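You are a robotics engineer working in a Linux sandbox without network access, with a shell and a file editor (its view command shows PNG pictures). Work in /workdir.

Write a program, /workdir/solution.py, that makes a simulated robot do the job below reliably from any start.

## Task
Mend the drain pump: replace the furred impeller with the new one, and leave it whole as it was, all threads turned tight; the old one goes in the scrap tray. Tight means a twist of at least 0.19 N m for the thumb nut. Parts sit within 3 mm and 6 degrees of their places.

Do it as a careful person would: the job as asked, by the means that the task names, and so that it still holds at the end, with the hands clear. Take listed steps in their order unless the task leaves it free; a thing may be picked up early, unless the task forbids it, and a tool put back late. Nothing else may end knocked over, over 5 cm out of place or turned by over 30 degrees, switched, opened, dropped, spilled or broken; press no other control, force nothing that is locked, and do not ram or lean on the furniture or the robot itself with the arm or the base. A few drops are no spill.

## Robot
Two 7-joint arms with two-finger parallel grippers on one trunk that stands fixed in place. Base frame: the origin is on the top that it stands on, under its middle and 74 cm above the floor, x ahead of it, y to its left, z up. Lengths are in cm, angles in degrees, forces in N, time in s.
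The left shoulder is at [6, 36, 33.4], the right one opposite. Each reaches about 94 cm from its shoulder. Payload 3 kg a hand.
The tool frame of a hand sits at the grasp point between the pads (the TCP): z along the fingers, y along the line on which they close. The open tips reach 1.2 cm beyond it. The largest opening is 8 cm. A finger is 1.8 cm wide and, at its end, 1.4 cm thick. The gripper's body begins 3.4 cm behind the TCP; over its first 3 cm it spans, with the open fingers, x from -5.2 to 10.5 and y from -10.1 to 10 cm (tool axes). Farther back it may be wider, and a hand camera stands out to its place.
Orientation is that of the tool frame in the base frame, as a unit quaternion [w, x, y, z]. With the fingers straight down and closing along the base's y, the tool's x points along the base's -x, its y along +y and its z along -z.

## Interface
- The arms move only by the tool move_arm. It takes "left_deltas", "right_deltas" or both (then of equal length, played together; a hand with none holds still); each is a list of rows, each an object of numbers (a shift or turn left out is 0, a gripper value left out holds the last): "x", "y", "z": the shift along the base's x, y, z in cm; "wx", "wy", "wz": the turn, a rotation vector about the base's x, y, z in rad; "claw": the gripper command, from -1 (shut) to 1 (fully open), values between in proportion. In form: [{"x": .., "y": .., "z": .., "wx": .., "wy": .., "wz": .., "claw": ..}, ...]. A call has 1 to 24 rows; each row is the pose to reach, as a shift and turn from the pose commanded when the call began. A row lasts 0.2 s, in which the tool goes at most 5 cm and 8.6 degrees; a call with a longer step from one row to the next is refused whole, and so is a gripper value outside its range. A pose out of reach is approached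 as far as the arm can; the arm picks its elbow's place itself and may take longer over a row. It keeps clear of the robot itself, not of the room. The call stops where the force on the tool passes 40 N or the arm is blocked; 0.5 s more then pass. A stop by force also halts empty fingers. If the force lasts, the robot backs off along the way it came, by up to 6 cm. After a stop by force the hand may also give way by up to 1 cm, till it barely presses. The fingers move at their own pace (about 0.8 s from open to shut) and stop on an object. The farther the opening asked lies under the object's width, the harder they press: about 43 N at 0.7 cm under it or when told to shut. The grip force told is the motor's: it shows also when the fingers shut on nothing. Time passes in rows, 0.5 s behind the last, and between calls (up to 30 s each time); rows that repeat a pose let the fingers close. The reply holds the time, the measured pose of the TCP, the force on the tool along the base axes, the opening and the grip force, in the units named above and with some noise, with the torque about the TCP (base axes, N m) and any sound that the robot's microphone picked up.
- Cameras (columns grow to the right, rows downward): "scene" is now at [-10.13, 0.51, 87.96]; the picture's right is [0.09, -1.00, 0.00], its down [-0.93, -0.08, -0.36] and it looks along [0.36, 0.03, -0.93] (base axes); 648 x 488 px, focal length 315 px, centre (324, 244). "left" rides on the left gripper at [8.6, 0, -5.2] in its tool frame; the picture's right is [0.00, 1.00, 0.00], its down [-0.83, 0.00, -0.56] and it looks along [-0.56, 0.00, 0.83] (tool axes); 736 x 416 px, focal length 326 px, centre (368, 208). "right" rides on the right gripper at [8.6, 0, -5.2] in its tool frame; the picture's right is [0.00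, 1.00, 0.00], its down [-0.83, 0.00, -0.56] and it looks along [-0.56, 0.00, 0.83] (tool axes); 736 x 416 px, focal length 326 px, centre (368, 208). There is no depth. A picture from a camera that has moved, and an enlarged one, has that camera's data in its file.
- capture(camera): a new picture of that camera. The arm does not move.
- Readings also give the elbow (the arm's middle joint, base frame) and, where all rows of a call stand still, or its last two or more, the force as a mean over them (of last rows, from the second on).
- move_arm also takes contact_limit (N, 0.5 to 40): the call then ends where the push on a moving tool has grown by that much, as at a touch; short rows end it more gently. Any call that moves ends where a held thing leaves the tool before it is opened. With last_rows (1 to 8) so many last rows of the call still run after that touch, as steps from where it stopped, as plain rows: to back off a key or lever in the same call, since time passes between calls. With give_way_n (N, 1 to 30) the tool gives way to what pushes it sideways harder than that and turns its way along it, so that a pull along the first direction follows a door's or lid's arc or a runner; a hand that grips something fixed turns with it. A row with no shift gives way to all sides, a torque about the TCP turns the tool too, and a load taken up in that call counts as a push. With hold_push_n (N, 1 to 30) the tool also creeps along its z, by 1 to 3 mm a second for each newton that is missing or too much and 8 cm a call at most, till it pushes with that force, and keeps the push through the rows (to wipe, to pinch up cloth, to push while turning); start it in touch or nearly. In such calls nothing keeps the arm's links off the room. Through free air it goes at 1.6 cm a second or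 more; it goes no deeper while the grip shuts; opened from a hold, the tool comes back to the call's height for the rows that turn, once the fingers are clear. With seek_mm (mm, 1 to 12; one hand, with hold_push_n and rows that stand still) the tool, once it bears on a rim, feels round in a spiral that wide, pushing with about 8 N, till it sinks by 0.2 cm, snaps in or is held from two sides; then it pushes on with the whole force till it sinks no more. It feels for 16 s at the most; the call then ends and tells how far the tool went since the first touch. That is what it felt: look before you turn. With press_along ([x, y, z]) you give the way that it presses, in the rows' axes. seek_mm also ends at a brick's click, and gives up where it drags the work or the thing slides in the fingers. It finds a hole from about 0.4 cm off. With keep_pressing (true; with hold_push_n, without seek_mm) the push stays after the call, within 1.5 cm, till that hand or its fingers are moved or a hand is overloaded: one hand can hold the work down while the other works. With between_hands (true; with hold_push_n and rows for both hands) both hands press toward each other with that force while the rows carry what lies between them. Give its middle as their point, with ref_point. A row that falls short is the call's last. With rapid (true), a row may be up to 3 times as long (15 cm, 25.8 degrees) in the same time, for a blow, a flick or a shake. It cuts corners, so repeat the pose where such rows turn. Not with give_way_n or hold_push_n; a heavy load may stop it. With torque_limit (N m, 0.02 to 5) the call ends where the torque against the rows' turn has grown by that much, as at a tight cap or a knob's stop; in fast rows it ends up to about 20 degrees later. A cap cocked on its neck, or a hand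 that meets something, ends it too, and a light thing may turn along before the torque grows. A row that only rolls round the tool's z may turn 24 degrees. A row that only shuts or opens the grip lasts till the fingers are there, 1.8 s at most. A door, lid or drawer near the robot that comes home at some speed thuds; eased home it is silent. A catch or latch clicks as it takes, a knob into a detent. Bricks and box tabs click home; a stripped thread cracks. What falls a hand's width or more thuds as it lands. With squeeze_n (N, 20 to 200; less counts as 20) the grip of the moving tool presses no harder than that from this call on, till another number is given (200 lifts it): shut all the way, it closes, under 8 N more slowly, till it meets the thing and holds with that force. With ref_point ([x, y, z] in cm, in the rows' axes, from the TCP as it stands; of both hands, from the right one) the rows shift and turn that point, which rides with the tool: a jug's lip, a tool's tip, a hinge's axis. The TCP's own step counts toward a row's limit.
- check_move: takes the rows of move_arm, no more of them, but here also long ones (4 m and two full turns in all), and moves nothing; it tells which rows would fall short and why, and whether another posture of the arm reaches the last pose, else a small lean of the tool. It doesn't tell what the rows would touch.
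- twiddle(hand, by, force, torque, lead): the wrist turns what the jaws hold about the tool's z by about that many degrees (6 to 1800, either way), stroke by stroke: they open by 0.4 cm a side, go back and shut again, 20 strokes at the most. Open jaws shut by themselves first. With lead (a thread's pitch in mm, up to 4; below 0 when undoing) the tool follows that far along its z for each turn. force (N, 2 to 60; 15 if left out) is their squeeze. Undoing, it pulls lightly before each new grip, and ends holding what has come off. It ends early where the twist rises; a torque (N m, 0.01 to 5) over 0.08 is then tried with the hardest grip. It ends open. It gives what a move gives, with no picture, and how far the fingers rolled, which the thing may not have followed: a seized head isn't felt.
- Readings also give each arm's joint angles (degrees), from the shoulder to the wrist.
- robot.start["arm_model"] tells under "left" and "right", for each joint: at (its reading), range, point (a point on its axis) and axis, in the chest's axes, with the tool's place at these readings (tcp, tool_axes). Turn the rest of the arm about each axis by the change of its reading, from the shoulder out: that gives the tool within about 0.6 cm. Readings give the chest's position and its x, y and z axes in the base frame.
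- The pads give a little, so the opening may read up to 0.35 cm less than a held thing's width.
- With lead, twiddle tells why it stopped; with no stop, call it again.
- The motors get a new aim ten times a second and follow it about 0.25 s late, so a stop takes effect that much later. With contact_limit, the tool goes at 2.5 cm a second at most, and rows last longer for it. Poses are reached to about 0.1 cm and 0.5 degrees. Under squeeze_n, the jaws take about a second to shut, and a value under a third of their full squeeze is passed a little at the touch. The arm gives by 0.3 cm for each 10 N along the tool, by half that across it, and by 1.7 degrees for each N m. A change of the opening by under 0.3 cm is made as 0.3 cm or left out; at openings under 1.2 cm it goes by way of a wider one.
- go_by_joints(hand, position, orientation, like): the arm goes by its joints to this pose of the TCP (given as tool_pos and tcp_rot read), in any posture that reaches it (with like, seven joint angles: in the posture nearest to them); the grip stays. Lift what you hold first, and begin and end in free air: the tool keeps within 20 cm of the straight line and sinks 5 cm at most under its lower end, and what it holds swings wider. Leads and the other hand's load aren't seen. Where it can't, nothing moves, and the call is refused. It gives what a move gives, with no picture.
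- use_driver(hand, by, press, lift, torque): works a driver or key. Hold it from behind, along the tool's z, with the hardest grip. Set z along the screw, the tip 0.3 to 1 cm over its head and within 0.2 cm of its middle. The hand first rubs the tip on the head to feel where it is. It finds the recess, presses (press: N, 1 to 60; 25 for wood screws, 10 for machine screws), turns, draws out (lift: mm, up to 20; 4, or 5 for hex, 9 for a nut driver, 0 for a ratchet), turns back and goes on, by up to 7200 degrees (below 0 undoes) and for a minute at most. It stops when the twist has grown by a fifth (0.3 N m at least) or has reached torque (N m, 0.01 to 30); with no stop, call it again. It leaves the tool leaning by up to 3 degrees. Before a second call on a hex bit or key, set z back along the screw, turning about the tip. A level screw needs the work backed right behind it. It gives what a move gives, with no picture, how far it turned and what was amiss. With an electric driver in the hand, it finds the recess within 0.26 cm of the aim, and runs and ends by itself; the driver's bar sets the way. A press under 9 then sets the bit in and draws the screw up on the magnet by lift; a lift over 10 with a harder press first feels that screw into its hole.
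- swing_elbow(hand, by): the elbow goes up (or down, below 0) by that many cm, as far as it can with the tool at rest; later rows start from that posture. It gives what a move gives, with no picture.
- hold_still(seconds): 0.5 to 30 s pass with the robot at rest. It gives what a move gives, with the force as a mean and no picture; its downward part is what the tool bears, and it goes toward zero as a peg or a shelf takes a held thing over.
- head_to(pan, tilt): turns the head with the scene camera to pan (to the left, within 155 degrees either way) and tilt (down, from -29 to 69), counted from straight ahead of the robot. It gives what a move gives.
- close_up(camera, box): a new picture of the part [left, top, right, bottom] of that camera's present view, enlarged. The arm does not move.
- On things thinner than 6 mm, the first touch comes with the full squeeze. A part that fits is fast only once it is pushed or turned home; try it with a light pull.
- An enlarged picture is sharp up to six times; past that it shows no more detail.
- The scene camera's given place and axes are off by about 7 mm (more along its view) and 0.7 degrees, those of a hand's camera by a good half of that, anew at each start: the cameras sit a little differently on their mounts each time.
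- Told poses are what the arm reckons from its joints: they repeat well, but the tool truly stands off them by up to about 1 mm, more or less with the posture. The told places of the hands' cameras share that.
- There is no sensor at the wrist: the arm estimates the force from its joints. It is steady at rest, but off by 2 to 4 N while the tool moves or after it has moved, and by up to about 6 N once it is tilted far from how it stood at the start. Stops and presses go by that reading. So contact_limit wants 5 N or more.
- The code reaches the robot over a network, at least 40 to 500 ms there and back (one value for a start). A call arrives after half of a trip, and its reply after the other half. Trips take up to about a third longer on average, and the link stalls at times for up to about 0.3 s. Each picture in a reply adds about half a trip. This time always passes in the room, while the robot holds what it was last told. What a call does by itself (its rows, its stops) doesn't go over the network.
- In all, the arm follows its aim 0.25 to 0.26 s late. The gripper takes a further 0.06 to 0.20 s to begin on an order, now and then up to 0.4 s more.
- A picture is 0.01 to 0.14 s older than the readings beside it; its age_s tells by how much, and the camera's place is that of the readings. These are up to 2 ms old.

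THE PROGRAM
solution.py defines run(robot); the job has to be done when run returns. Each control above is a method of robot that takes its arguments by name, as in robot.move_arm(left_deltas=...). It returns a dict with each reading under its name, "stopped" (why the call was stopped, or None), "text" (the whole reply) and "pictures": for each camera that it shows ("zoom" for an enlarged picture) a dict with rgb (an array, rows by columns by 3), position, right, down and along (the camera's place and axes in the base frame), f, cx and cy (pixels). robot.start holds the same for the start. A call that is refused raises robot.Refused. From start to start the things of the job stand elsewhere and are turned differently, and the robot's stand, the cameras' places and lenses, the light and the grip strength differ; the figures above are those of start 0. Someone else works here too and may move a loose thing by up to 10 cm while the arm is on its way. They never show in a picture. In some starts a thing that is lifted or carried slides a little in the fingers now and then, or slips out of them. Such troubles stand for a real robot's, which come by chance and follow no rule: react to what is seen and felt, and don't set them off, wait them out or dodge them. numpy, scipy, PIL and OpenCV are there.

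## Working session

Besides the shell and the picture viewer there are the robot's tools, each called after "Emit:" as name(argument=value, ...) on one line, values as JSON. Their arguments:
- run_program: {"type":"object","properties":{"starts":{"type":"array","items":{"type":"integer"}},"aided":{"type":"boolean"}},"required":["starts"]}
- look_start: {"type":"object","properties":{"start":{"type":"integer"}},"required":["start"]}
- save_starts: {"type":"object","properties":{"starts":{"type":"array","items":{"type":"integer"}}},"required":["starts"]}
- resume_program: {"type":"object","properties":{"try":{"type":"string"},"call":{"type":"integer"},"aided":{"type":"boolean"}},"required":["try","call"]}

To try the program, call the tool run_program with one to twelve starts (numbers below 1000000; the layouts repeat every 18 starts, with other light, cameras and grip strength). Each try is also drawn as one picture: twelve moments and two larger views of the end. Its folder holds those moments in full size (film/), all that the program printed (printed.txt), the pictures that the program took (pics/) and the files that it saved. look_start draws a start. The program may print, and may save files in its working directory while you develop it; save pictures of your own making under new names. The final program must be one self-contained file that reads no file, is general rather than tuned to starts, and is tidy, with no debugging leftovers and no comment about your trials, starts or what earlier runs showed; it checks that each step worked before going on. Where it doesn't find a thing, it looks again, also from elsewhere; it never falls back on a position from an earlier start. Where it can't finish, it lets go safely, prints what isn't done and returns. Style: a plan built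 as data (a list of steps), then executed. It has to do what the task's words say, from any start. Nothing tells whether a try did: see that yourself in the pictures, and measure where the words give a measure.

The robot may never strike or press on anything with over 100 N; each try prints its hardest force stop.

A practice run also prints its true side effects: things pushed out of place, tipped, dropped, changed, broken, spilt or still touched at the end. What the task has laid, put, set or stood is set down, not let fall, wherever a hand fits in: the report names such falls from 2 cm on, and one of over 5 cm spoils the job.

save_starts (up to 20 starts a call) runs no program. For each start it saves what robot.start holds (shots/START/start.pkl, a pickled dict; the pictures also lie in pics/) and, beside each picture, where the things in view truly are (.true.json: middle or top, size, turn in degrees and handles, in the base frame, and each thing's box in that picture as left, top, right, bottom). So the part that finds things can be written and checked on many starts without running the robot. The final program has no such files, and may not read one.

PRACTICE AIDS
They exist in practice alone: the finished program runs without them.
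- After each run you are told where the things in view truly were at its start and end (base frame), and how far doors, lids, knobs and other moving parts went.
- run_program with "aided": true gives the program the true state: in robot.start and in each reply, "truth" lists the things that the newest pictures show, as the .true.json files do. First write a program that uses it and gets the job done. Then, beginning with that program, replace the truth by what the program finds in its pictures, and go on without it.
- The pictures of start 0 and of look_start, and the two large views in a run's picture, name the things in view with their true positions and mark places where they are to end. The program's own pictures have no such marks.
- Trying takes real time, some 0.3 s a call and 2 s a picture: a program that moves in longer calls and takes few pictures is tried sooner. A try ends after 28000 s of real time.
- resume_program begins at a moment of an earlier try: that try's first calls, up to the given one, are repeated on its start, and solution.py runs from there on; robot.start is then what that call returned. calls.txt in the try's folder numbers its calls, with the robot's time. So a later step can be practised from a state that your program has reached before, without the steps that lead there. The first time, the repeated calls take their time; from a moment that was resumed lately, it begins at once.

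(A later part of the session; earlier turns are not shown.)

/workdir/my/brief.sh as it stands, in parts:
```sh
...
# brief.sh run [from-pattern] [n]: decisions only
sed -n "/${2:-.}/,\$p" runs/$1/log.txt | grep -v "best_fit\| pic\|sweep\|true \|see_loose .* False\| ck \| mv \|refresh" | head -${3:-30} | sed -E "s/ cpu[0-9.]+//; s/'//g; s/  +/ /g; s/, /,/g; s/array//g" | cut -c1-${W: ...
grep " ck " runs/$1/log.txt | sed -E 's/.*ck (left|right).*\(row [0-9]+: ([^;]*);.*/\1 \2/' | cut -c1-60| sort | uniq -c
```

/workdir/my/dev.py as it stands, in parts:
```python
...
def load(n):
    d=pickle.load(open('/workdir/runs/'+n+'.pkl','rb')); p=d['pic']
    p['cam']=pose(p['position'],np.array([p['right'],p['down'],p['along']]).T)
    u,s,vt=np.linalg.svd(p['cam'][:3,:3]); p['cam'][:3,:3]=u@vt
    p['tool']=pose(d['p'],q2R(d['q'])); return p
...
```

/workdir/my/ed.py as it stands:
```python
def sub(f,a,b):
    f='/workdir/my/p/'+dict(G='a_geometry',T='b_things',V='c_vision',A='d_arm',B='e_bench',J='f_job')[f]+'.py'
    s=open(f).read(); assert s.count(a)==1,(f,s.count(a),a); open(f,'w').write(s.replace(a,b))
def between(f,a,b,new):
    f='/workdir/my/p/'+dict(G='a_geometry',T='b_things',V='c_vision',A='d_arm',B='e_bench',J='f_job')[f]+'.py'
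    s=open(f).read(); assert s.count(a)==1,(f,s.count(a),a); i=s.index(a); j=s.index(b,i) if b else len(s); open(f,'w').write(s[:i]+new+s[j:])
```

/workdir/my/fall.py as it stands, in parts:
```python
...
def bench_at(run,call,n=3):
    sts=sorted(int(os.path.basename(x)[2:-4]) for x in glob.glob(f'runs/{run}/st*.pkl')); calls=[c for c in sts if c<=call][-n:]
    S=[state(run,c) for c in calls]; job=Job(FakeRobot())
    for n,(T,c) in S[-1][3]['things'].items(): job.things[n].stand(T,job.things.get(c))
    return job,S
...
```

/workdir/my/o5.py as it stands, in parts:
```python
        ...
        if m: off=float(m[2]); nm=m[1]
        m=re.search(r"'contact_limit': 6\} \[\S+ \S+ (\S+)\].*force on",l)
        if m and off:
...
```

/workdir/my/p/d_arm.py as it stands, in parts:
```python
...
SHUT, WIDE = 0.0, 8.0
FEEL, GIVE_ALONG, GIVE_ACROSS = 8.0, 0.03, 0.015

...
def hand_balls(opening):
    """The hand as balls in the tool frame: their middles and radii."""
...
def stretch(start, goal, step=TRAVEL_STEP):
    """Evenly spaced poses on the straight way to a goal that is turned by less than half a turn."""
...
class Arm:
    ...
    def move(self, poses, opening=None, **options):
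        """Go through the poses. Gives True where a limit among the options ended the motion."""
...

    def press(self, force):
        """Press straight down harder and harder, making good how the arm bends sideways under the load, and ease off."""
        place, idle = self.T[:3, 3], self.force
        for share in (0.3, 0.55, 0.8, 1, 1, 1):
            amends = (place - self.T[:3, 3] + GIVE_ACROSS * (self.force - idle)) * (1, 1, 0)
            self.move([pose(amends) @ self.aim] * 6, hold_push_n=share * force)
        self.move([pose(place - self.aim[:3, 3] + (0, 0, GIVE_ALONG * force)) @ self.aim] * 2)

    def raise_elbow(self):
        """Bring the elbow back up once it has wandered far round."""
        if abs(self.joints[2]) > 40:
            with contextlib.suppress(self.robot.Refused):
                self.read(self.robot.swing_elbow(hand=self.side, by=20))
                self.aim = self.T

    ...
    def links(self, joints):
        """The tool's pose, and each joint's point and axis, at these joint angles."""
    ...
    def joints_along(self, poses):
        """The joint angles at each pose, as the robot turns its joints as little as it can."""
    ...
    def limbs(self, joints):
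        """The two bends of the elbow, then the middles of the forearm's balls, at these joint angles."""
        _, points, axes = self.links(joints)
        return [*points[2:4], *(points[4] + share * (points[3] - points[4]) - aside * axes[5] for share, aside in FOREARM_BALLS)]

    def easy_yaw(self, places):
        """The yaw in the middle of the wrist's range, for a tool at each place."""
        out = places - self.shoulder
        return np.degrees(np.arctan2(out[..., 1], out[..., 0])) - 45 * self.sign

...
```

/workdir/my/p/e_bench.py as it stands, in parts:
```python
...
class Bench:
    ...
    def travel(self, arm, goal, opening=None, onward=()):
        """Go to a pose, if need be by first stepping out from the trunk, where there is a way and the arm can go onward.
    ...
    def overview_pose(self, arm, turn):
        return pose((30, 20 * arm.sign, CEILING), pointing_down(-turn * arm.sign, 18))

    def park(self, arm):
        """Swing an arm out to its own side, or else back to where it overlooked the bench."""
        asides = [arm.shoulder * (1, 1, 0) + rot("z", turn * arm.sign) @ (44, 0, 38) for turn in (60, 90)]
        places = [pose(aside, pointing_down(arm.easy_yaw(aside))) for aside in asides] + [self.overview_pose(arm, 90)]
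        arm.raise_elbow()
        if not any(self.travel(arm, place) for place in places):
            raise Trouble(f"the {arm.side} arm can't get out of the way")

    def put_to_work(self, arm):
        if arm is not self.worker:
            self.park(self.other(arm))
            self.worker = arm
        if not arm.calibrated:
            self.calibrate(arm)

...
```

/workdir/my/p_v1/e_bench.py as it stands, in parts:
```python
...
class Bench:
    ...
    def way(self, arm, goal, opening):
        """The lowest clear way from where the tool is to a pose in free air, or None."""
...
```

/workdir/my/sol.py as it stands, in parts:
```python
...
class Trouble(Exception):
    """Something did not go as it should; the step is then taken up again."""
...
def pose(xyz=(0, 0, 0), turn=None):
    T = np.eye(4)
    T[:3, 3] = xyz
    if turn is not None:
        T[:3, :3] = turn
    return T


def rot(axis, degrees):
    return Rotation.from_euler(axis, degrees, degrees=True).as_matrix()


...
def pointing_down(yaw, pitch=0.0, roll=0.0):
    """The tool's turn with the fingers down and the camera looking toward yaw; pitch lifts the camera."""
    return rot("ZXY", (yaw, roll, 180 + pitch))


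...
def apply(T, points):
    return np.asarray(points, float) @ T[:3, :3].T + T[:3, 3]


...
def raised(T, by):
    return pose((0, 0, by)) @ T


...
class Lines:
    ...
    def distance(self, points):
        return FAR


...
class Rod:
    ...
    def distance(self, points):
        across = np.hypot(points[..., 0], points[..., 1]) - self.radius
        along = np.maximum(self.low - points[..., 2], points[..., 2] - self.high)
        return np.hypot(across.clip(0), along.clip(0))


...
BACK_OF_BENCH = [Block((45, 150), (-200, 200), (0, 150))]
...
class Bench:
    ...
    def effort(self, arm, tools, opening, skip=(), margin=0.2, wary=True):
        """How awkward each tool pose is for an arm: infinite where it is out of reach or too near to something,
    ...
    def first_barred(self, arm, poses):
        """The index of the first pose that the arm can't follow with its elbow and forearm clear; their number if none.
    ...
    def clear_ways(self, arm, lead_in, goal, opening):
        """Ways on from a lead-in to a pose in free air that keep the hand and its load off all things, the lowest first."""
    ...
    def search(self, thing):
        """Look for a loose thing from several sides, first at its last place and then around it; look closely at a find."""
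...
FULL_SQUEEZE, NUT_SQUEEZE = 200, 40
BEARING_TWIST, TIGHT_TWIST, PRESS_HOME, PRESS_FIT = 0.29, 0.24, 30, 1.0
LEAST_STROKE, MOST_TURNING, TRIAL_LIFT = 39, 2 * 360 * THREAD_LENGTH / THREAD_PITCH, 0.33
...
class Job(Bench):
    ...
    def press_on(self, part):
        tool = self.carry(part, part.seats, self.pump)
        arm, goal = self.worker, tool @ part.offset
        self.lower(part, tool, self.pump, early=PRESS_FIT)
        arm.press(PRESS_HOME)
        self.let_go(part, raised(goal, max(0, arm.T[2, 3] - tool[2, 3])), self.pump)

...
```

```bash
cd /workdir && python3 - <<'EOF'
import glob,re
for f in sorted(glob.glob('runs/04[12]*/log.txt')+glob.glob('runs/039*/log.txt')):
    L=[l for l in open(f) if 'hold_push_n' in l]
    out=[]
    for l in L[:6]:
        m=re.search(r'\} \[(.*?)\] F \[(.*?)\].* g ([\d.]+) j \[(.*?)\]',l); z=float(m[1].split(',')[2]); F=[float(x) for x in m[2].split(',')]
        out.append(f'{z:.2f}/{F[2]:.0f}')
    if out: print(f[5:-8],' '.join(out),'g',m[3],'j',m[4], 'STOP' if any('passed its limit' in l for l in L) else '')
EOF
grep -h "passed its limit" runs/0[234]*/log.txt | grep " mv " | sed -E "s/'contact_limit'/cl/; s/ F \[.*row/ row/; s/\(the readings.*//; s/the force on the tool passed its limit//" | cut -c1-150
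```

```text
039_start10 11.04/6 10.52/13 10.38/23 10.38/30 10.38/29 10.38/30 g 42.1 j 97, 19, -35, -91 
039_start12 11.18/9 11.05/15 10.47/19 10.42/29 10.42/30 10.41/29 g 39.0 j 110, 11, -44, -42 
039_start13 11.21/8 11.02/15 10.56/21 10.34/29 10.30/29 10.29/30 g 47.3 j 47, 8, 14, -25 
039_start16 11.15/7 10.81/14 10.32/21 10.31/30 10.30/30 10.29/30 g 38.8 j -83, -19, 146, -78 
039_start20 11.28/8 11.09/15 10.51/21 10.34/29 10.34/29 10.34/30 g 45.1 j 51, 38, 12, -52 
039_start23 11.09/8 10.49/12 10.31/24 10.31/30 10.30/30 10.30/30 g 37.0 j 57, 4, 22, -80 
039_start24 10.88/7 10.37/14 10.36/24 10.31/30 10.31/30 10.30/30 g 36.6 j 23, -1, 42, -67 
039_start5 11.05/7 10.72/14 10.28/20 10.27/29 10.26/29 10.21/28 g 47.0 j 26, 6, 51, -59 
039_start6 10.99/7 10.45/12 10.38/24 10.37/30 10.37/29 10.37/29 g 43.8 j 30, -1, 36, -53 
039_start8 11.40/8 11.05/14 10.84/23 10.34/27 10.33/30 10.33/30 g 49.0 j 20, 20, 37, -12 
041_start38 11.32/8 11.12/15 10.62/21 10.37/28 10.36/30 10.36/30 g 51.9 j 69, 38, -8, -63 
041_start39 11.14/8 10.84/14 10.31/20 10.29/30 10.27/30 10.26/29 g 44.2 j 40, 14, 22, -60 
041_start40 11.16/8 10.82/14 10.42/21 10.41/30 10.41/30 10.41/30 g 49.6 j 36, 11, 19, -27 
041_start42 11.20/8 11.03/15 10.43/20 10.41/29 10.38/31 10.32/29 g 46.7 j 20, -1, 46, -92 
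041_start43 11.19/8 10.69/14 10.30/22 10.30/30 10.29/30 10.29/30 g 38.1 j 34, 31, 31, -22 
041_start44 11.16/8 10.84/15 10.37/21 10.35/30 10.35/29 10.35/30 g 38.8 j 26, 18, 32, -60 
041_start45 10.96/7 10.36/12 10.35/24 10.34/29 10.34/30 10.33/30 g 44.6 j 63, 15, -3, -16 
041_start46 11.14/8 10.47/11 10.39/24 10.38/30 10.38/30 10.38/30 g 41.0 j 59, 15, 0, -15 
041_start47 11.35/8 11.03/15 10.41/20 10.41/30 10.41/30 10.41/30 g 39.2 j 62, 15, -3, -46 
041_start48 11.28/9 10.99/14 10.41/19 10.33/29 10.33/30 10.33/30 g 51.7 j 34, 8, 26, -50 
041_start50 11.04/6 10.30/11 10.30/24 10.29/30 10.29/30 10.28/30 g 38.4 j 48, 16, 11, -25 
042_start49 11.26/7 10.92/14 10.38/20 10.38/29 10.38/30 10.37/30 g 46.3 j 45, 8, 16, -24 
042_start51 11.46/8 11.03/13 10.43/19 10.43/30 10.40/29 10.38/30 g 41.0 j 27, 9, 33, -48 
042_start52 11.10/8 10.55/12 10.37/23 10.36/30 10.35/30 10.35/29 g 43.1 j 63, 15, -3, -61 
042_start53 11.12/7 10.76/14 10.36/22 10.35/30 10.35/30 10.35/30 g 44.8 j 34, 11, 20, -27 
042_start54 10.79/7 10.32/13 10.32/24 10.31/30 10.31/30 10.31/30 g 38.8 j 28, 16, 34, -25 
042_start55 11.07/8 10.39/11 10.38/24 10.38/29 10.33/30 10.33/30 g 49.0 j 27, 9, 33, -46 
042_start56 11.25/8 11.07/15 10.49/20 10.33/29 10.32/30 10.32/29 g 51.1 j 68, 38, -8, -63 
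042_start60 11.16/9 10.95/16 10.72/22 10.14/27 11.42/9 11.06/14 g 37.4 j 53, -2, 13, -69 STOP
042_start74 11.11/7 10.80/15 10.39/22 10.37/30 10.37/30 10.37/30 g 36.8 j 80, 40, -21, -71 
042_start77 11.22/8 10.85/14 10.35/20 10.34/30 10.34/30 10.33/30 g 51.5 j 50, 4, 29, -65 
042_start95 11.24/8 10.89/14 10.37/21 10.36/30 10.36/30 10.36/30 g 43.0 j 47, 4, 31, -108 
[179 343s]   mv r 8 {cl: 8.0} [26.04, 6.97, 13.68] row 5 (right hand):  at 40 N 
[129 258s]   mv r 9 {cl: 6} [39.95, -7.99, 1.58] row 8 (right hand):  at 40 N 
[134 287s]   mv r 10 {cl: 6} [38.0, -14.01, 1.46] row 8 (right hand):  at 40 N 
[136 258s]   mv r 9 {cl: 6} [15.89, 16.99, 1.44] row 8 (right hand):  at 40 N 
[41 72s]   mv r 15  [31.85, 11.88, 13.05] row 5 (right hand):  at 45 N 
[56 92s]   mv r 15  [31.91, 11.92, 13.08] row 5 (right hand):  at 44 N 
[99 173s]   mv r 15  [31.36, 11.49, 13.63] row 4 (right hand):  at 54 N 
[344 577s]   mv r 14 {cl: 6} [30.99, 2.39, 13.39] row 12 (right hand):  at 40 N 
[340 681s]   mv r 1  [61.82, -31.46, 8.5] row 1 (right hand):  at 40 N 
[298 654s]   mv r 14 {cl: 6} [25.93, 11.7, 13.38] row 12 (right hand):  at 40 N 
[122 256s]   mv r 1  [30.96, -2.54, 13.36] row 1 (right hand):  at 40 N 
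[302 1068s]   mv r 24  [24.69, -1.51, 16.86] row 21 (left hand):  at 53 N 
[595 1264s]   mv r 14  [14.68, -13.76, 23.5] row 13 (left hand):  at 62 N 
[611 1325s]   mv r 14  [14.38, -14.81, 23.62] row 14 (left hand):  at 57 N 
[632 1393s]   mv r 15  [20.83, -7.91, 22.72] row 9 (right hand):  at 44 N 
[341 729s]   mv r 17 {cl: 6} [26.14, 6.95, 12.18] row 16 (right hand):  at 40 N 
[290 587s]   mv r 6 {'hold_push_n': 30} [21.08, -2.95, 10.14] row 6 (right hand):  at 103 N 
```

```bash
cd /workdir && for r in 042_start77 042_start95 039_start5; do echo "-- $r"; awk '/==== look_at new/{f=1} /==== seat pump/{f=0} f' runs/$r/log.txt | grep -v "best_fit\|  pic\|sweep\|hold_push\|see_loose\|check_hold\|refresh\|contact_limit" | sed -E "s/ cpu[0-9.]+//; s/'contact_limit'/cl/; s/'//g; s/  +/ /g; s/, /,/g; s/ F \[[^]]*\] Tz [-0-9.]+//; s/would fall short: row ([0-9]+)[0-9,]* \(row [0-9]+:/r\1/; s/; short by.*//" | cut -c1-130 | uniq -f 5 | head -30; done; grep -n "^\[27[0-9] " runs/042_start59/log.txt | grep " mv \|go_over\|====" | cut -c1-150 | tail -5;  grep "go_over\|====" runs/042_start59/log.txt | cut -c1-90 | head -24
```

```text
-- 042_start77
[300 543s] ==== look_at new impeller
[338 552s] mv r 11 [16.09,-5.93,19.22] w 8.0 g 0.0 j [94,-25,-30,-127] e 65 
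[341 555s] mv r 8 [10.27,1.43,19.17] w 8.0 g 0.1 j [109,-10,-28,-159] e 66 
[350 562s] mv r 24 [11.32,-5.13,21.93] w 8.0 g 0.0 j [79,-22,2,-9] e 66 
[351 564s] mv r 9 [6.65,-7.83,23.08] w 8.0 g 0.1 j [75,-26,1,33] e 65 
[352 564s] ==== press_on new impeller
[354 570s] mv r 14 [30.06,-20.02,45.98] w 8.0 g 0.1 j [72,-44,-19,-33] e 61 
[355 570s] ck left hand r16 the arm would meet the other arm
[357 570s] ck left hand r18 the arm would meet the other arm
[358 570s] ck left hand r17 the arm would meet the other arm
[362 578s] mv l 24 [11.61,15.37,44.93] w 3.17 g 0.0 j [-12,-81,40,-54] e 45 
[363 584s] mv l 21 [4.65,-9.84,8.92] w 3.17 g 0.0 j [70,27,23,7] e 58 
[363 584s] go_over new impeller (left,0,array([-94.,30.,-0.]),0)
[368 592s] mv l 1 {squeeze_n: 200} [4.72,-9.89,2.96] w 1.37 g 51.5 j [71,34,21,9] e 55 
[370 595s] mv l 3 [4.68,-9.85,8.97] w 1.36 g 51.0 j [69,26,24,7] e 58 
[370 595s] bring_over new impeller pump None
[372 606s] mv l 24 [37.67,20.18,35.91] w 1.31 g 50.8 j [48,-35,-6,-69] e 64 
[373 609s] mv l 14 [48.63,30.18,8.94] w 1.31 g 51.2 j [38,12,-29,-46] e 63 
[374 609s] bring_over new impeller None ((48.69 30.21 0.00 y-60.0 l0.0),array([-132.,26.,1.]))
[377 619s] mv l 1 [48.67,30.3,3.32] w 3.01 g 0.0 j [38,25,-31,-36] e 59 
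[378 620s] mv l 5 [48.65,30.28,9.27] w 3.01 g 0.0 j [37,11,-30,-54] e 63 
[380 624s] mv l 12 [44.87,36.86,21.76] w 8.0 g 0.0 j [26,-19,-29,-51] e 66 
[383 628s] mv l 17 [44.86,23.5,21.78] w 8.0 g 0.1 j [18,-14,0,78] e 66 
[386 634s] mv l 24 [53.75,30.41,21.79] w 8.0 g 0.0 j [25,-2,-18,-112] e 65 
[387 636s] mv l 7 [56.07,32.21,21.84] w 8.0 g 0.0 j [23,2,-19,-161] e 65 
[388 636s] see_fallen new impeller reach15 0.78 (48.71 30.31 -0.02 y16.6 l0.0) TRUE []
[390 656s] mv l 16 [48.25,31.15,9.82] w 8.0 g 0.1 j [34,9,-25,-61] e 63 
[393 660s] mv l 18 [48.28,29.47,9.71] w 8.0 g 0.2 j [54,12,-42,54] e 63 
[397 667s] mv l 24 [49.25,30.35,9.74] w 8.0 g 0.1 j [22,10,-14,-116] e 63 
[398 669s] mv l 7 [49.6,30.53,9.81] w 8.0 g 0.0 j [18,10,-10,-161] e 63 
-- 042_start95
[279 570s] ==== look_at new impeller
[281 576s] mv r 15 [6.3,-12.42,23.13] w 8.01 g 0.0 j [74,-46,23,-36] e 61 
[282 576s] ==== press_on new impeller
[284 583s] mv r 14 [29.95,-19.97,46.03] w 8.01 g 0.0 j [45,-41,-1,-46] e 63 
[285 583s] ck left hand r16 the arm would meet the other arm
[286 583s] ck left hand r15 the arm would meet the other arm
[290 583s] ck left hand r16 the arm would meet the other arm
[291 583s] ck left hand r22 the arm would meet the other arm
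[291 583s] go_over new impeller False
[291 583s] SHOVE new impeller (4.75 -9.85 -0.00 y-20.4 l0.0)
[293 601s] mv l 3 [28.01,74.08,38.04] w 8.01 g 0.0 j [-30,-23,-27,-36] e 65 
[295 606s] mv r 20 [-3.54,-9.06,7.46] w 8.01 g 0.0 j [43,-5,78,12] e 65 
[302 622s] mv r 9 [5.99,-12.09,23.2] w 8.01 g 0.1 j [65,-49,34,-43] e 59 
[305 627s] mv r 18 [10.82,0.76,19.07] w 8.01 g 0.1 j [80,-9,0,-164] e 66 
[308 633s] mv r 24 [8.1,-6.05,31.14] w 8.01 g 0.1 j [46,-39,36,-17] e 62 
[309 636s] mv r 10 [7.16,-8.42,23.22] w 8.01 g 0.0 j [34,-35,40,17] e 63 
[310 636s] see_fallen new impeller reach15 0.71 (5.32 -10.14 -0.01 y-96.7 l0.0) TRUE []
[313 659s] mv r 12 [5.96,-12.56,20.97] w 8.01 g 0.1 j [70,-43,26,-25] e 62 
[316 664s] mv r 20 [11.51,0.47,17.12] w 8.01 g 0.1 j [76,-7,4,-166] e 66 
[319 671s] mv r 24 [8.56,-6.72,26.17] w 8.01 g 0.0 j [42,-36,40,-13] e 63 
[320 674s] mv r 8 [7.65,-8.76,21.04] w 8.01 g 0.0 j [33,-32,42,16] e 63 
[321 674s] see_fallen new impeller reach3 0.80 (5.33 -10.12 -0.00 y49.9 l0.0) TRUE []
[321 674s] note_lie new impeller (5.33 -10.12 0.00 y49.9 l0.0) on None
[321 674s] go_over new impeller False
[321 674s] SHOVE new impeller (5.33 -10.12 0.00 y49.9 l0.0)
[324 696s] mv r 24 [-2.99,-9.19,16.38] w 8.01 g 0.1 j [72,-38,49,-11] e 62 
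[325 698s] mv r 3 [-3.01,-9.1,7.42] w 8.01 g 0.0 j [41,-6,80,-6] e 65 
[332 714s] mv r 10 [6.6,-12.31,23.17] w 8.01 g 0.1 j [59,-52,39,-48] e 58 
[335 720s] mv r 18 [11.54,0.55,19.09] w 8.01 g 0.1 j [73,-9,6,-166] e 66 
[338 726s] mv r 24 [8.45,-6.68,28.21] w 8.01 g 0.1 j [40,-39,41,-15] e 62 
-- 039_start5
[240 488s] ==== look_at new impeller
[242 494s] mv r 15 [5.88,-12.24,23.09] w 7.98 g 0.1 j [86,-44,10,-28] e 62 
[243 494s] ==== press_on new impeller
[245 501s] mv r 14 [29.99,-20.0,46.07] w 7.98 g 0.0 j [60,-43,-11,-39] e 62 
[247 503s] ck left hand r16 the arm would meet the other arm
[249 503s] ck left hand r17 the arm would meet the other arm
[250 503s] ck left hand r16 the arm would meet the other arm
[254 512s] mv l 24 [10.11,9.69,38.93] w 3.0 g 0.1 j [2,-72,50,-42] e 48 
[255 517s] mv l 17 [4.6,-9.88,8.92] w 3.0 g 0.1 j [60,29,32,10] e 58 
[255 517s] go_over new impeller (left,0,array([-95.,30.,-0.]),0)
[259 525s] true new impeller [4.7,-9.8,1.3] in tool [-0.84 -0.01 1.36] -49.0 0
[260 527s] mv l 1 {squeeze_n: 200} [4.72,-9.76,2.91] w 1.4 g 46.8 j [62,37,29,13] e 54 
[262 530s] mv l 3 [4.75,-9.69,8.9] w 1.4 g 46.9 j [60,29,33,10] e 58 
[262 530s] bring_over new impeller pump None
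[263 530s] ck left hand r8 the arm would meet the other arm
[266 530s] ck left hand r9 the arm would meet the other arm
[269 559s] mv l 24 [35.51,22.42,35.9] w 1.4 g 47.0 j [38,-34,2,-56] e 64 
[270 562s] mv l 14 [45.74,33.14,8.86] w 1.37 g 47.1 j [23,9,-13,-39] e 63 
[271 562s] true new impeller [45.8,33.1,7.2] in tool [-0.85 0.06 1.42] -46.0 0
[271 562s] bring_over new impeller None ((45.72 33.11 0.00 y30.0 l0.0),array([-105.,29.,-0.]))
[274 574s] mv l 1 [45.75,33.22,2.94] w 2.97 g 0.1 j [25,21,-17,-30] e 60 
[275 576s] mv l 5 [45.72,33.29,8.94] w 2.97 g 0.1 j [24,8,-15,-40] e 64 
[278 582s] mv l 13 [45.74,33.09,8.6] w 2.97 g 0.0 j [-14,8,17,-171] e 64 
[278 582s] go_over new impeller (left,0,array([-180.,0.,-0.]),0)
[279 582s] true new impeller [45.8,33.1,1.3] in tool [ 0.03 -0.02 7.3 ] -45.0 0
[282 590s] true new impeller [45.8,33.1,1.3] in tool [0.05 0.09 1.32] -45.0 0
[283 592s] mv l 1 {squeeze_n: 200} [45.77,33.19,2.64] w 1.4 g 47.1 j [-7,20,7,-161] e 60 
[285 596s] mv l 3 [45.77,33.19,8.59] w 1.4 g 47.2 j [-15,8,18,-169] e 64 
[287 601s] mv l 20 [12.76,-2.89,16.38] w 1.4 g 46.9 j [15,-19,70,-94] e 64 
[288 601s] true new impeller [12.7,-3.0,15.0] in tool [-0.1 0.07 1.38] -16.0 0
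394:[275 519s]   mv r 7 {'contact_limit': 6} [31.83, 10.82, 5.76] F [1.3, -1.4, -0.5] Tz 0.09 w 1.38 g 50.3 j [63, 26, -2, -47] e 58  
395:[276 523s]   mv r 17 {'contact_limit': 6} [31.74, 10.85, 3.05] F [1.7, -0.8, 0.5] Tz 0.06 w 1.38 g 50.5 j [62, 30, -1, -47] e 57 row 17 (right han
396:[277 524s]   mv r 1  [31.74, 10.85, 3.04] F [1.8, -0.71, -0.05] Tz 0.06 w 2.98 g 0.1 j [62, 30, -1, -47] e 57  
397:[278 526s]   mv r 6  [31.71, 10.88, 9.07] F [0.2, -0.4, -0.7] Tz -0.03 w 2.98 g 0.1 j [62, 22, 0, -46] e 60  
406:[279 526s] ==== look_at new impeller
[0 0s] ==== get_ready
[25 60s] ==== unscrew left nut
[27 67s] go_over left nut ('left', 0, array([-120.,   -0.,    0.]), 0) cpu0.1
[95 209s] ==== unscrew right nut
[109 235s] go_over right nut ('right', 0, array([150.,  -0.,   0.]), 0) cpu1.4
[225 425s] ==== take_off clamp plate
[227 430s] go_over clamp plate ('right', 0, array([45.,  0.,  0.]), 0) cpu0.1
[242 458s] ==== take_off pump housing
[244 463s] go_over pump housing ('right', 0, array([165.,  -0.,  -0.]), 0) cpu0.1
[259 491s] ==== look_at scrap tray
[262 495s] ==== scrap furred impeller
[264 502s] go_over furred impeller ('right', 0, array([165.,  -0.,  -0.]), 0) cpu2.0
[279 526s] ==== look_at new impeller
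[282 532s] ==== press_on new impeller
[293 552s] go_over new impeller ('left', 0, array([-93.,  30.,   0.]), 0) cpu2.8
[293 552s] go_over new impeller ('left', 0, array([-93.,  30.,   0.]), 0) cpu2.9
[311 589s] ==== press_on new impeller
[317 614s] ==== press_on new impeller
[326 636s] ==== press_on new impeller
[331 657s] ==== press_on new impeller
[342 699s] go_over new impeller ('left', 0, array([-135.,   -0.,   -0.]), 0) cpu1.5
[352 740s] ==== press_on new impeller
[355 765s] ==== press_on new impeller
```

View /workdir/runs/042_start59/film.png

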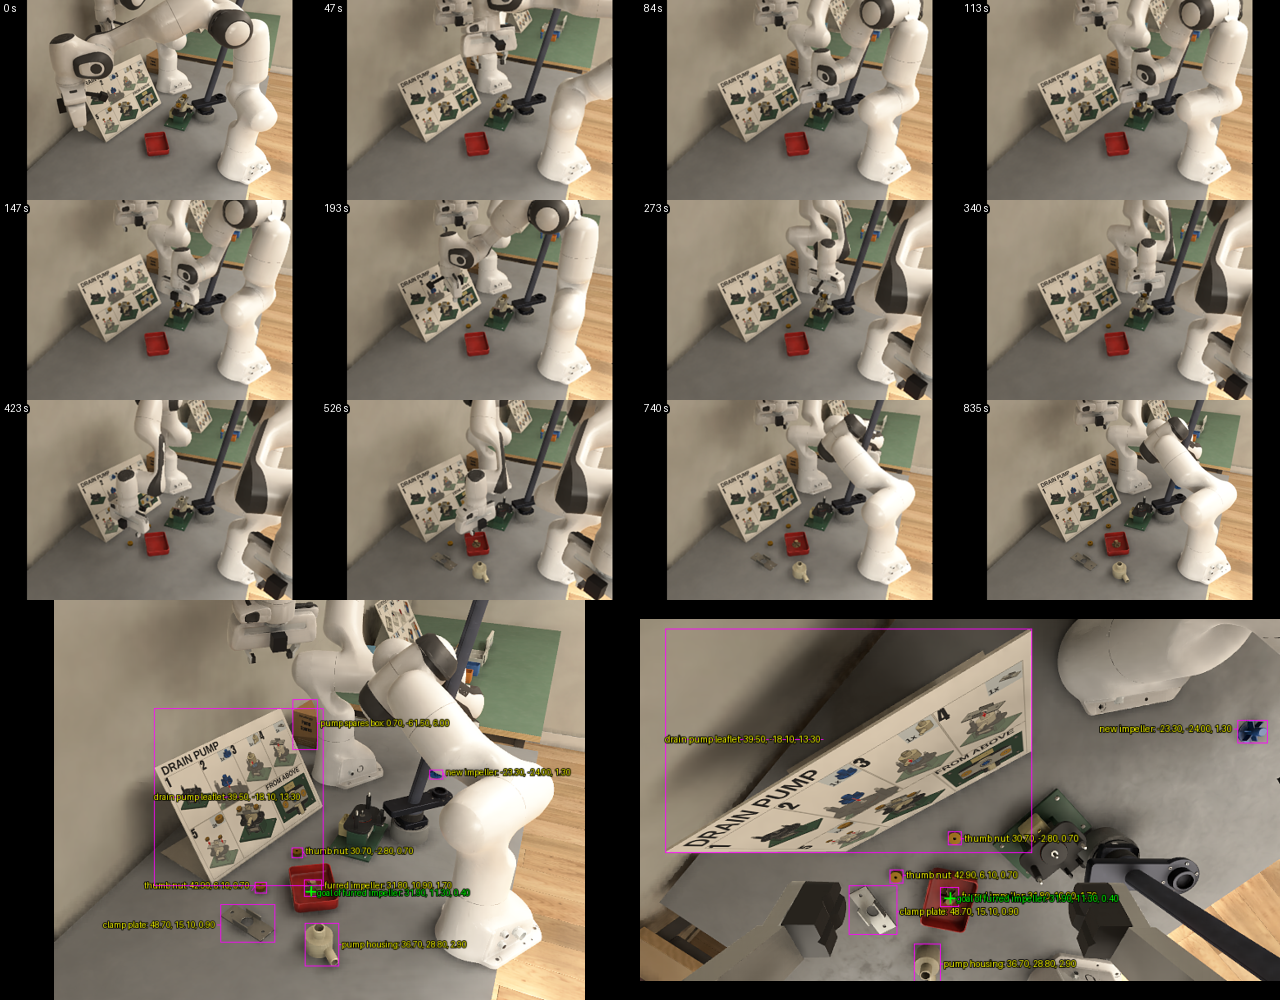

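```bash
cd /workdir && cat > /tmp/r59.py <<'EOF'
import sys; sys.path.insert(0,'/workdir/my')
from fall import *
from scipy.optimize import least_squares
def setj(arm,T,j0127):
    def res(q):
        A=arm.links(q)[0]; return np.r_[(A-T)[:3,3],30*(A-T)[:3,:3].ravel(),0.3*(q[[0,1,2,6]]-j0127)]
    r=min((least_squares(res,np.array([j0127[0],j0127[1],j0127[2],150,a,b,j0127[3]],float)) for a in (-60,0,60) for b in (0,70)),key=lambda r:r.cost); arm.joints=r.x; return r.x.round(),round(r.cost,2)
job,S=bench_at('042_start59',282,1); arm=job.arms[1]; job.worker=arm
T=S[-1][3]['tool']; arm.T=arm.aim=T; print(setj(arm,T,np.array([84,-44,11,-29.])))
l=job.arms[0]; l.T=l.aim=pose((27.94,74.08,37.98),pointing_down(l.easy_yaw(np.array((27.94,74.08,37.98))))); setj(l,l.T,np.array([-37,-22,-21,-38.]))
arm.first_short=lambda poses: len(poses)
back=[(BACK_OF_BENCH,job.pump.T)]
out=[]
for r in (16,20,24,28,34,44):
  for az in range(-30,91,15):
    for z in (38,46):
      p=arm.shoulder*(1,1,0)+rot('z',az*arm.sign)@(r,0,z)
      tools=np.array([pose(p,pointing_down(arm.easy_yaw(p)+d)) for d in range(-135,136,45)])
      e=job.effort(arm,tools,8,margin=2)
      if np.isfinite(e.min()):
        k=e.argmin(); way=next(job.clear_ways(arm,[],tools[k],8),None)
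        if way:
            q=arm.joints_along(way); print(r,az,z,p.round(),'d',k*45-135,'e',e[k].round(1),'barred',job.first_barred(arm,way),len(way),q[-1].round(),'elbow-wall',distance(back,np.array(arm.limbs(q[-1]))).min().round(1), 'hand-wall',(distance(back,apply(tools[k],hand_balls(8)[0]))-hand_balls(8)[1]).min().round(1))
EOF
python3 /tmp/r59.py; sed -n '/^\[286 /p' runs/042_start60/log.txt | cut -c1-330
```

```text
(array([ 84., -44.,  11., 171.,   0.,  66., -29.]), np.float64(0.01))
16 -30 38 [ 20. -28.  38.] d 135 e 14.2 barred 1 14 [  87.  -96.  -26.  162.  -28.  112. -131.] elbow-wall 2.1 hand-wall 12.0
16 -30 46 [ 20. -28.  46.] d -45 e 0.2 barred 14 14 [ 40. -75.  -4. 151.  -4. 104.   8.] elbow-wall 15.9 hand-wall 12.0
16 -15 38 [ 21. -32.  38.] d 135 e 14.2 barred 1 14 [  77.  -98.  -27.  161.  -29.  114. -127.] elbow-wall 6.1 hand-wall 8.8
16 -15 46 [ 21. -32.  46.] d -45 e 0.2 barred 16 16 [ 31. -75.  -6. 151.  -6. 104.  13.] elbow-wall 13.8 hand-wall 8.8
16 0 38 [ 22. -36.  38.] d 135 e 14.2 barred 1 16 [  67. -100.  -28.  161.  -31.  117. -123.] elbow-wall 5.4 hand-wall 5.8
16 0 46 [ 22. -36.  46.] d -45 e 0.2 barred 18 18 [ 22. -76.  -9. 151.  -9. 105.  17.] elbow-wall 12.5 hand-wall 6.7
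16 15 38 [ 21. -40.  38.] d 135 e 15.6 barred 1 18 [  57. -102.  -28.  160.  -32.  119. -119.] elbow-wall 4.8 hand-wall 2.3
16 15 46 [ 21. -40.  46.] d -45 e 0.2 barred 19 19 [ 13. -77. -11. 151. -11. 106.  22.] elbow-wall 12.0 hand-wall 5.9
16 30 38 [ 20. -44.  38.] d -90 e 27.4 barred 0 29 [-12. -83. -10. 165. -10.  98.  61.] elbow-wall 14.7 hand-wall 4.2
16 30 46 [ 20. -44.  46.] d -45 e 0.2 barred 21 21 [  3. -78. -13. 150. -13. 107.  27.] elbow-wall 12.5 hand-wall 5.4
16 45 38 [ 17. -47.  38.] d 0 e 28.8 barred 0 26 [  28. -103.  -28.  160.  -32.  120.   17.] elbow-wall 7.8 hand-wall 2.0
16 45 46 [ 17. -47.  46.] d -45 e 0.2 barred 23 23 [ -6. -79. -15. 150. -16. 108.  31.] elbow-wall 14.0 hand-wall 4.9
16 60 38 [ 14. -50.  38.] d 0 e 26.6 barred 0 27 [  24. -108.  -28.  159.  -34.  126.   27.] elbow-wall 9.4 hand-wall 4.3
16 60 46 [ 14. -50.  46.] d -45 e 0.2 barred 25 25 [-15. -81. -17. 150. -18. 110.  36.] elbow-wall 16.4 hand-wall 5.4
16 75 38 [ 10. -51.  38.] d 135 e 15.5 barred 0 24 [  81. -128.   -8.  150.  -17.  158.  -35.] elbow-wall 1.8 hand-wall 2.4
16 75 46 [ 10. -51.  46.] d -45 e 0.2 barred 27 27 [-24. -83. -18. 149. -19. 112.  41.] elbow-wall 19.8 hand-wall 5.9
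16 90 38 [  6. -52.  38.] d 135 e 14.2 barred 0 24 [  76. -129.   -5.  149.  -10.  160.  -21.] elbow-wall 4.4 hand-wall 6.4
16 90 46 [  6. -52.  46.] d -45 e 0.2 barred 0 35 [  1. -97. -22. 146. -28. 129.  76.] elbow-wall 18.8 hand-wall 6.7
20 -30 38 [ 23. -26.  38.] d 135 e 3.5 barred 1 14 [  84.  -87.  -30.  160.  -31.  104. -136.] elbow-wall 3.4 hand-wall 10.9
20 -30 46 [ 23. -26.  46.] d 0 e 0.0 barred 1 13 [ 55. -69. -12. 149. -12. 100. -26.] elbow-wall 13.0 hand-wall 11.6
20 -15 38 [ 25. -31.  38.] d 135 e 3.5 barred 1 14 [  74.  -89.  -31.  159.  -33.  107. -132.] elbow-wall 5.2 hand-wall 6.8
20 -15 46 [ 25. -31.  46.] d 0 e 0.0 barred 1 14 [ 48. -71. -16. 148. -15. 101. -21.] elbow-wall 9.8 hand-wall 6.1
20 0 38 [ 26. -36.  38.] d 135 e 3.7 barred 1 16 [  64.  -92.  -32.  159.  -35.  110. -128.] elbow-wall 3.7 hand-wall 3.0
20 0 46 [ 26. -36.  46.] d 45 e 0.2 barred 17 17 [ 48. -76. -21. 147. -22. 106. -54.] elbow-wall 6.1 hand-wall 3.5
20 15 38 [ 25. -41.  38.] d -90 e 4.7 barred 25 25 [ -4. -72.  -7. 163.  -7.  89.  54.] elbow-wall 11.2 hand-wall 3.5
20 15 46 [ 25. -41.  46.] d -90 e 0.8 barred 25 25 [ -1. -68.  -7. 149.  -7.  98.  56.] elbow-wall 10.8 hand-wall 3.5
20 75 38 [ 11. -55.  38.] d 0 e 3.9 barred 0 29 [  23. -112.  -32.  154.  -42.  133.   35.] elbow-wall 9.0 hand-wall 3.6
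20 75 46 [ 11. -55.  46.] d 0 e 0.0 barred 0 27 [ 26. -99. -25. 142. -35. 133.  35.] elbow-wall 9.0 hand-wall 3.6
20 90 38 [  6. -56.  38.] d 135 e 3.5 barred 0 25 [  78. -130.   -4.  144.  -13.  166.  -22.] elbow-wall 1.9 hand-wall 3.6
20 90 46 [  6. -56.  46.] d 0 e 0.0 barred 0 29 [  24. -104.  -22.  140.  -35.  140.   47.] elbow-wall 12.8 hand-wall 6.7
24 -30 38 [ 27. -24.  38.] d 0 e 0.5 barred 1 12 [ 50. -64. -15. 159. -13.  84. -30.] elbow-wall 12.6 hand-wall 10.6
24 -30 46 [ 27. -24.  46.] d 0 e 0.0 barred 1 13 [ 54. -61. -14. 146. -12.  95. -28.] elbow-wall 12.4 hand-wall 10.6
24 -15 38 [ 29. -30.  38.] d 0 e 0.5 barred 1 13 [ 42. -66. -19. 159. -17.  86. -25.] elbow-wall 8.5 hand-wall 4.1
24 -15 46 [ 29. -30.  46.] d 0 e 0.0 barred 1 15 [ 46. -63. -17. 146. -16.  96. -23.] elbow-wall 8.2 hand-wall 4.1
24 0 38 [ 30. -36.  38.] d -90 e 1.3 barred 23 23 [  7. -62.  -5. 159.  -5.  83.  50.] elbow-wall 9.3 hand-wall 3.9
24 0 46 [ 30. -36.  46.] d -90 e 0.8 barred 23 23 [ 10. -59.  -6. 146.  -5.  93.  52.] elbow-wall 9.0 hand-wall 3.9
24 90 38 [  6. -60.  38.] d 0 e 0.5 barred 0 31 [  25. -119.  -30.  148.  -49.  145.   43.] elbow-wall 10.7 hand-wall 3.9
24 90 46 [  6. -60.  46.] d 0 e 0.0 barred 0 29 [  27. -105.  -25.  136.  -42.  142.   44.] elbow-wall 10.6 hand-wall 3.9
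28 -30 38 [ 30. -22.  38.] d 0 e 0.0 barred 1 12 [ 50. -55. -16. 155. -13.  79. -31.] elbow-wall 11.8 hand-wall 9.5
28 -30 46 [ 30. -22.  46.] d 0 e 0.0 barred 1 14 [ 54. -54. -15. 143. -12.  90. -30.] elbow-wall 11.6 hand-wall 9.5
28 -15 38 [ 33. -29.  38.] d -45 e 0.7 barred 16 16 [ 29. -54. -11. 155.  -9.  78.   9.] elbow-wall 8.4 hand-wall 2.8
28 -15 46 [ 33. -29.  46.] d -45 e 0.7 barred 1 16 [ 32. -52. -11. 143.  -9.  89.  10.] elbow-wall 8.2 hand-wall 2.8
34 -30 38 [ 35. -19.  38.] d 0 e 0.0 barred 14 14 [ 51. -42. -18. 148. -12.  73. -34.] elbow-wall 10.6 hand-wall 8.0
34 -30 46 [ 35. -19.  46.] d 0 e 0.0 barred 15 15 [ 54. -42. -17. 136. -11.  85. -33.] elbow-wall 10.5 hand-wall 8.0
44 -30 38 [ 44. -14.  38.] d 0 e 0.0 barred 16 16 [ 53. -22. -21. 133.  -8.  68. -38.] elbow-wall 8.7 hand-wall 5.4
44 -30 46 [ 44. -14.  46.] d 0 e 0.0 barred 17 17 [ 55. -24. -20. 122.  -8.  80. -38.] elbow-wall 8.7 hand-wall 5.4
[286 579s]   mv r 12 {'contact_limit': 6} [21.07, -2.93, 11.28] F [0.7, 1.4, -2.9] Tz 0.04 w 1.38 g 37.9 j [3, -6, 66, -95] e 65 row 12 (right hand): the force on the tool changed by as much as was asked; the commanded pose now  
```

```bash
cd /workdir && ls runs | grep 019; ls runs/019*/pics | head -30; python3 - <<'EOF'
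import glob,cv2,numpy as np
fs=sorted(glob.glob('runs/019*/pics/*.png'))
ims=[cv2.resize(cv2.imread(f),(368,208)) for f in fs if 'scene' not in f][:16]
while len(ims)%4: ims.append(ims[0]*0)
cv2.imwrite('my/v.png',np.vstack([np.hstack(ims[i:i+4]) for i in range(0,len(ims),4)]))
EOF
```

```text
019_start18
019_start20
019_start22
019_start23
019_start24
019_start26
019_start27
019_start28
019_start30
019_start31
019_start32
019_start34
runs/019_start18/pics:
000_left.json
000_left.png
000_right.json
000_right.png
000_scene.json
000_scene.png
004_left.json
004_left.png
005_right.json
005_right.png
006_scene.json
006_scene.png

runs/019_start20/pics:
000_left.json
000_left.png
000_right.json
000_right.png
000_scene.json
000_scene.png

runs/019_start22/pics:
000_left.json
000_left.png
000_right.json
000_right.png
000_scene.json
000_scene.png
004_left.json
```

View /workdir/my/v.png

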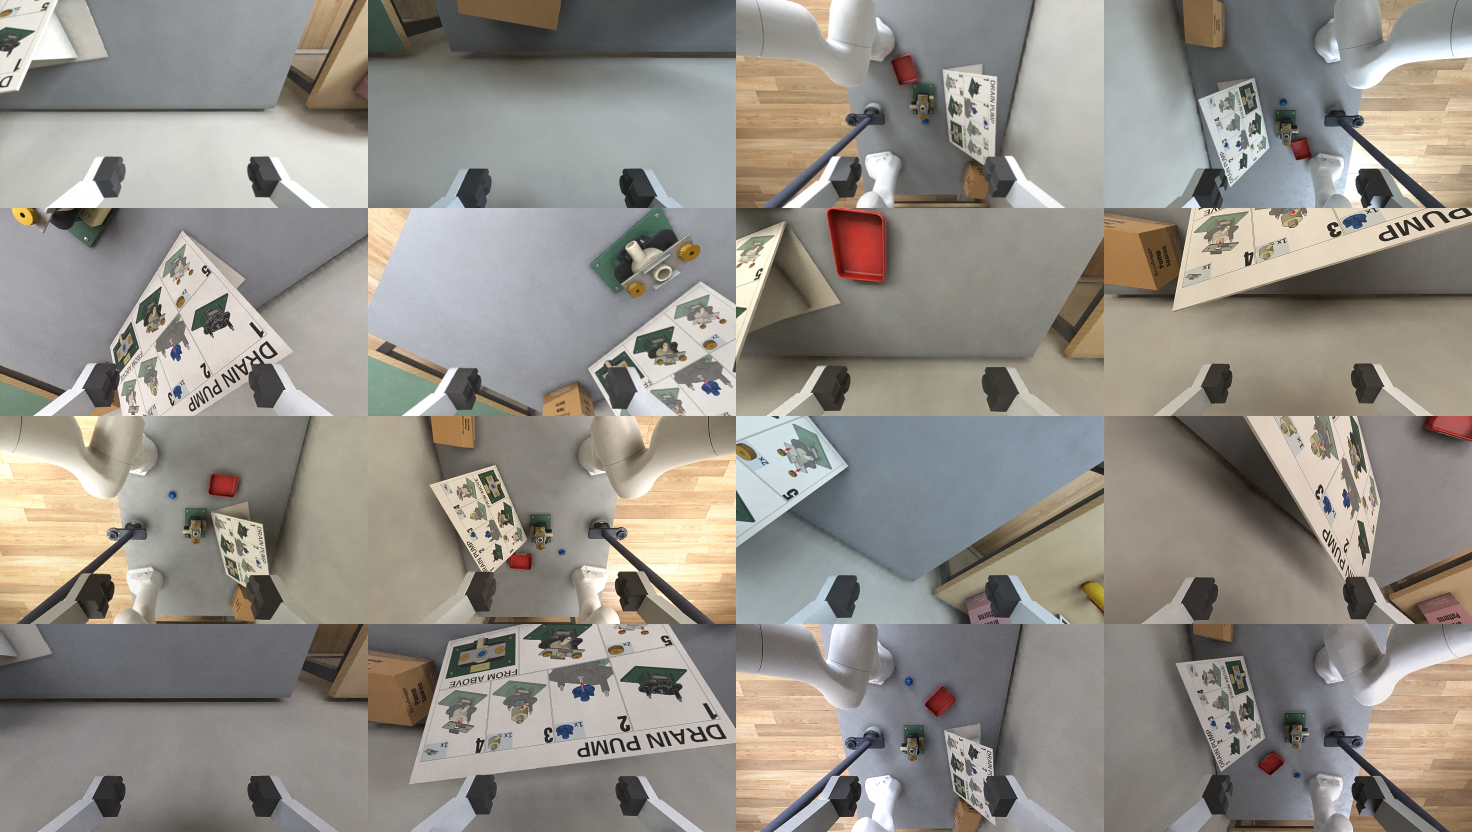

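```bash
cd /workdir && ls -d runs/02[01]* | head; python3 - <<'EOF'
import glob,cv2,numpy as np,json
fs=[]
for f in sorted(glob.glob('runs/0[012]*/pics/*scene.json')):
    j=json.load(open(f)); a=j.get('along') or j.get('camera',{}).get('along')
    if a and a[2]>-0.45: fs.append(f); print(f,np.round(a,2))
ims=[cv2.imread(f[:-4]+'png') for f in fs][:2]
if ims: cv2.imwrite('my/v.png',np.hstack(ims))
EOF
```

```text
runs/020_start1
runs/021_start18
runs/021_start19
runs/021_start20
runs/021_start21
runs/021_start22
runs/021_start23
runs/021_start24
runs/021_start25
runs/021_start26
runs/019_start18/pics/000_scene.json [ 0.44  0.87 -0.22]
runs/019_start18/pics/006_scene.json [ 0.44  0.87 -0.22]
runs/021_start18/pics/000_scene.json [ 0.44  0.87 -0.22]
```

View /workdir/my/v.png

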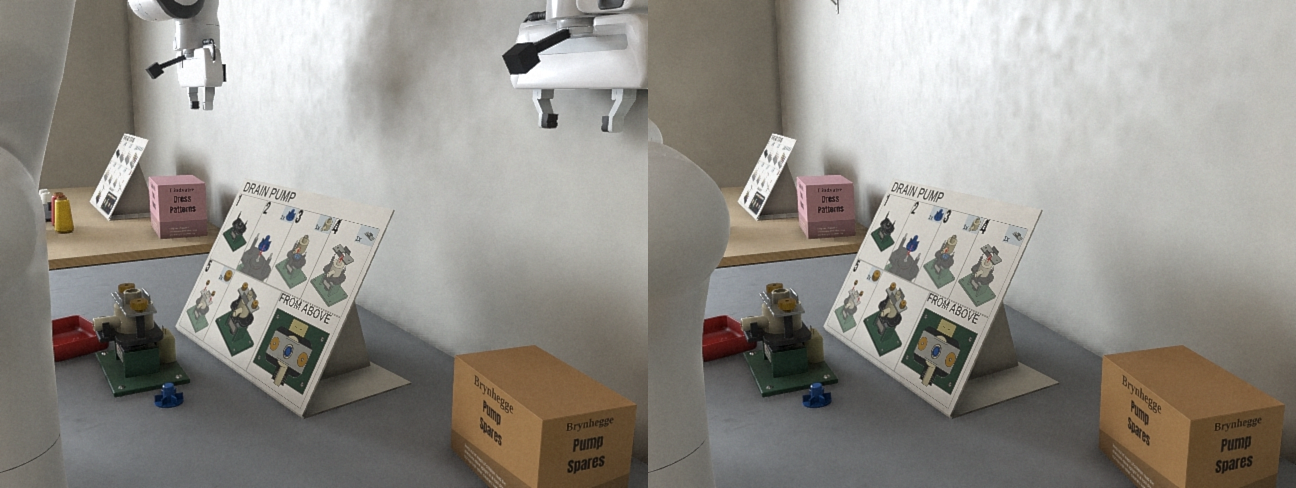

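```bash
cd /workdir && python3 - <<'EOF'
import sys; sys.path.insert(0,'my')
from ed import *
between('B','    def park(self, arm):','    def put_to_work','''    def park(self, arm):
        """Swing an arm out to its own side, or else draw it in before its shoulder or back to where it overlooked the bench."""
        places = [pose(arm.shoulder * (1, 1, 0) + rot("z", turn * arm.sign) @ (out, 0, height), pointing_down(turn * arm.sign))
                  for out, turn, height in ((44, 60, 38), (44, 90, 38), (17, 0, 42), (17, -20, 42))]
        arm.raise_elbow()
        if not any(self.travel(arm, place) for place in [*places, self.overview_pose(arm, 90)]):
            raise Trouble(f"the {arm.side} arm can't get out of the way")

''')
between('A','    def press(self, force):','    def raise_elbow','''    def press(self, force, depth):
        """Creep straight down, by this depth at most, till the push reaches the force; then ease off.
        How the arm bends sideways under the load is made good on the way."""
        place, idle = self.T[:3, 3], self.force
        for _ in range(math.ceil((depth + GIVE_ALONG * force) / CREEP)):
            amends = (place - self.T[:3, 3] + GIVE_ACROSS * (self.force - idle)) * (1, 1, 0)
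            self.move(stretch(self.aim, raised(pose(amends) @ self.aim, -CREEP), CREEP / 3))
            if self.force[2] > force:
                break
        self.move([pose((place - self.aim[:3, 3]) * (1, 1, 0) + (0, 0, GIVE_ALONG * self.force[2])) @ self.aim] * 2)

''')
sub('A','FEEL, GIVE_ALONG, GIVE_ACROSS = 8.0, 0.03, 0.015','FEEL, CREEP, GIVE_ALONG, GIVE_ACROSS = 8.0, 0.12, 0.03, 0.015')
sub('J','arm.press(PRESS_HOME)','arm.press(PRESS_HOME, PRESS_FIT + 0.5)')
sub('J','= 0.29, 0.24, 30, 1.0','= 0.29, 0.24, 28, 1.0')
EOF
cat my/ed.py; grep -n "def press" -A12 my/p/d_arm.py | head -30; grep -n "def park" -A10 my/p/e_bench.py; grep -h "the commanded pose now l" runs/0[01]*/printed.txt runs/0[012]*/log.txt 2>/dev/null | grep -o "the commanded pose now l[^;']*" | sort | uniq -c | head -3
```

```text
def sub(f,a,b):
    f='/workdir/my/p/'+dict(G='a_geometry',T='b_things',V='c_vision',A='d_arm',B='e_bench',J='f_job')[f]+'.py'
    s=open(f).read(); assert s.count(a)==1,(f,s.count(a),a); open(f,'w').write(s.replace(a,b))
def between(f,a,b,new):
    f='/workdir/my/p/'+dict(G='a_geometry',T='b_things',V='c_vision',A='d_arm',B='e_bench',J='f_job')[f]+'.py'
    s=open(f).read(); assert s.count(a)==1,(f,s.count(a),a); i=s.index(a); j=s.index(b,i) if b else len(s); open(f,'w').write(s[:i]+new+s[j:])
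151:    def press(self, force, depth):
152-        """Creep straight down, by this depth at most, till the push reaches the force; then ease off.
153-        How the arm bends sideways under the load is made good on the way."""
154-        place, idle = self.T[:3, 3], self.force
155-        for _ in range(math.ceil((depth + GIVE_ALONG * force) / CREEP)):
156-            amends = (place - self.T[:3, 3] + GIVE_ACROSS * (self.force - idle)) * (1, 1, 0)
157-            self.move(stretch(self.aim, raised(pose(amends) @ self.aim, -CREEP), CREEP / 3))
158-            if self.force[2] > force:
159-                break
160-        self.move([pose((place - self.aim[:3, 3]) * (1, 1, 0) + (0, 0, GIVE_ALONG * self.force[2])) @ self.aim] * 2)
161-
162-    def raise_elbow(self):
163-        """Bring the elbow back up once it has wandered far round."""
140:    def park(self, arm):
141-        """Swing an arm out to its own side, or else draw it in before its shoulder or back to where it overlooked the bench."""
142-        places = [pose(arm.shoulder * (1, 1, 0) + rot("z", turn * arm.sign) @ (out, 0, height), pointing_down(turn * arm.sign))
143-                  for out, turn, height in ((44, 60, 38), (44, 90, 38), (17, 0, 42), (17, -20, 42))]
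144-        arm.raise_elbow()
145-        if not any(self.travel(arm, place) for place in [*places, self.overview_pose(arm, 90)]):
146-            raise Trouble(f"the {arm.side} arm can't get out of the way")
147-
148-    def put_to_work(self, arm):
149-        if arm is not self.worker:
150-            self.park(self.other(arm))
    115 the commanded pose now l 
     11 the commanded pose now li 
      8 the commanded pose now lies on the row
```

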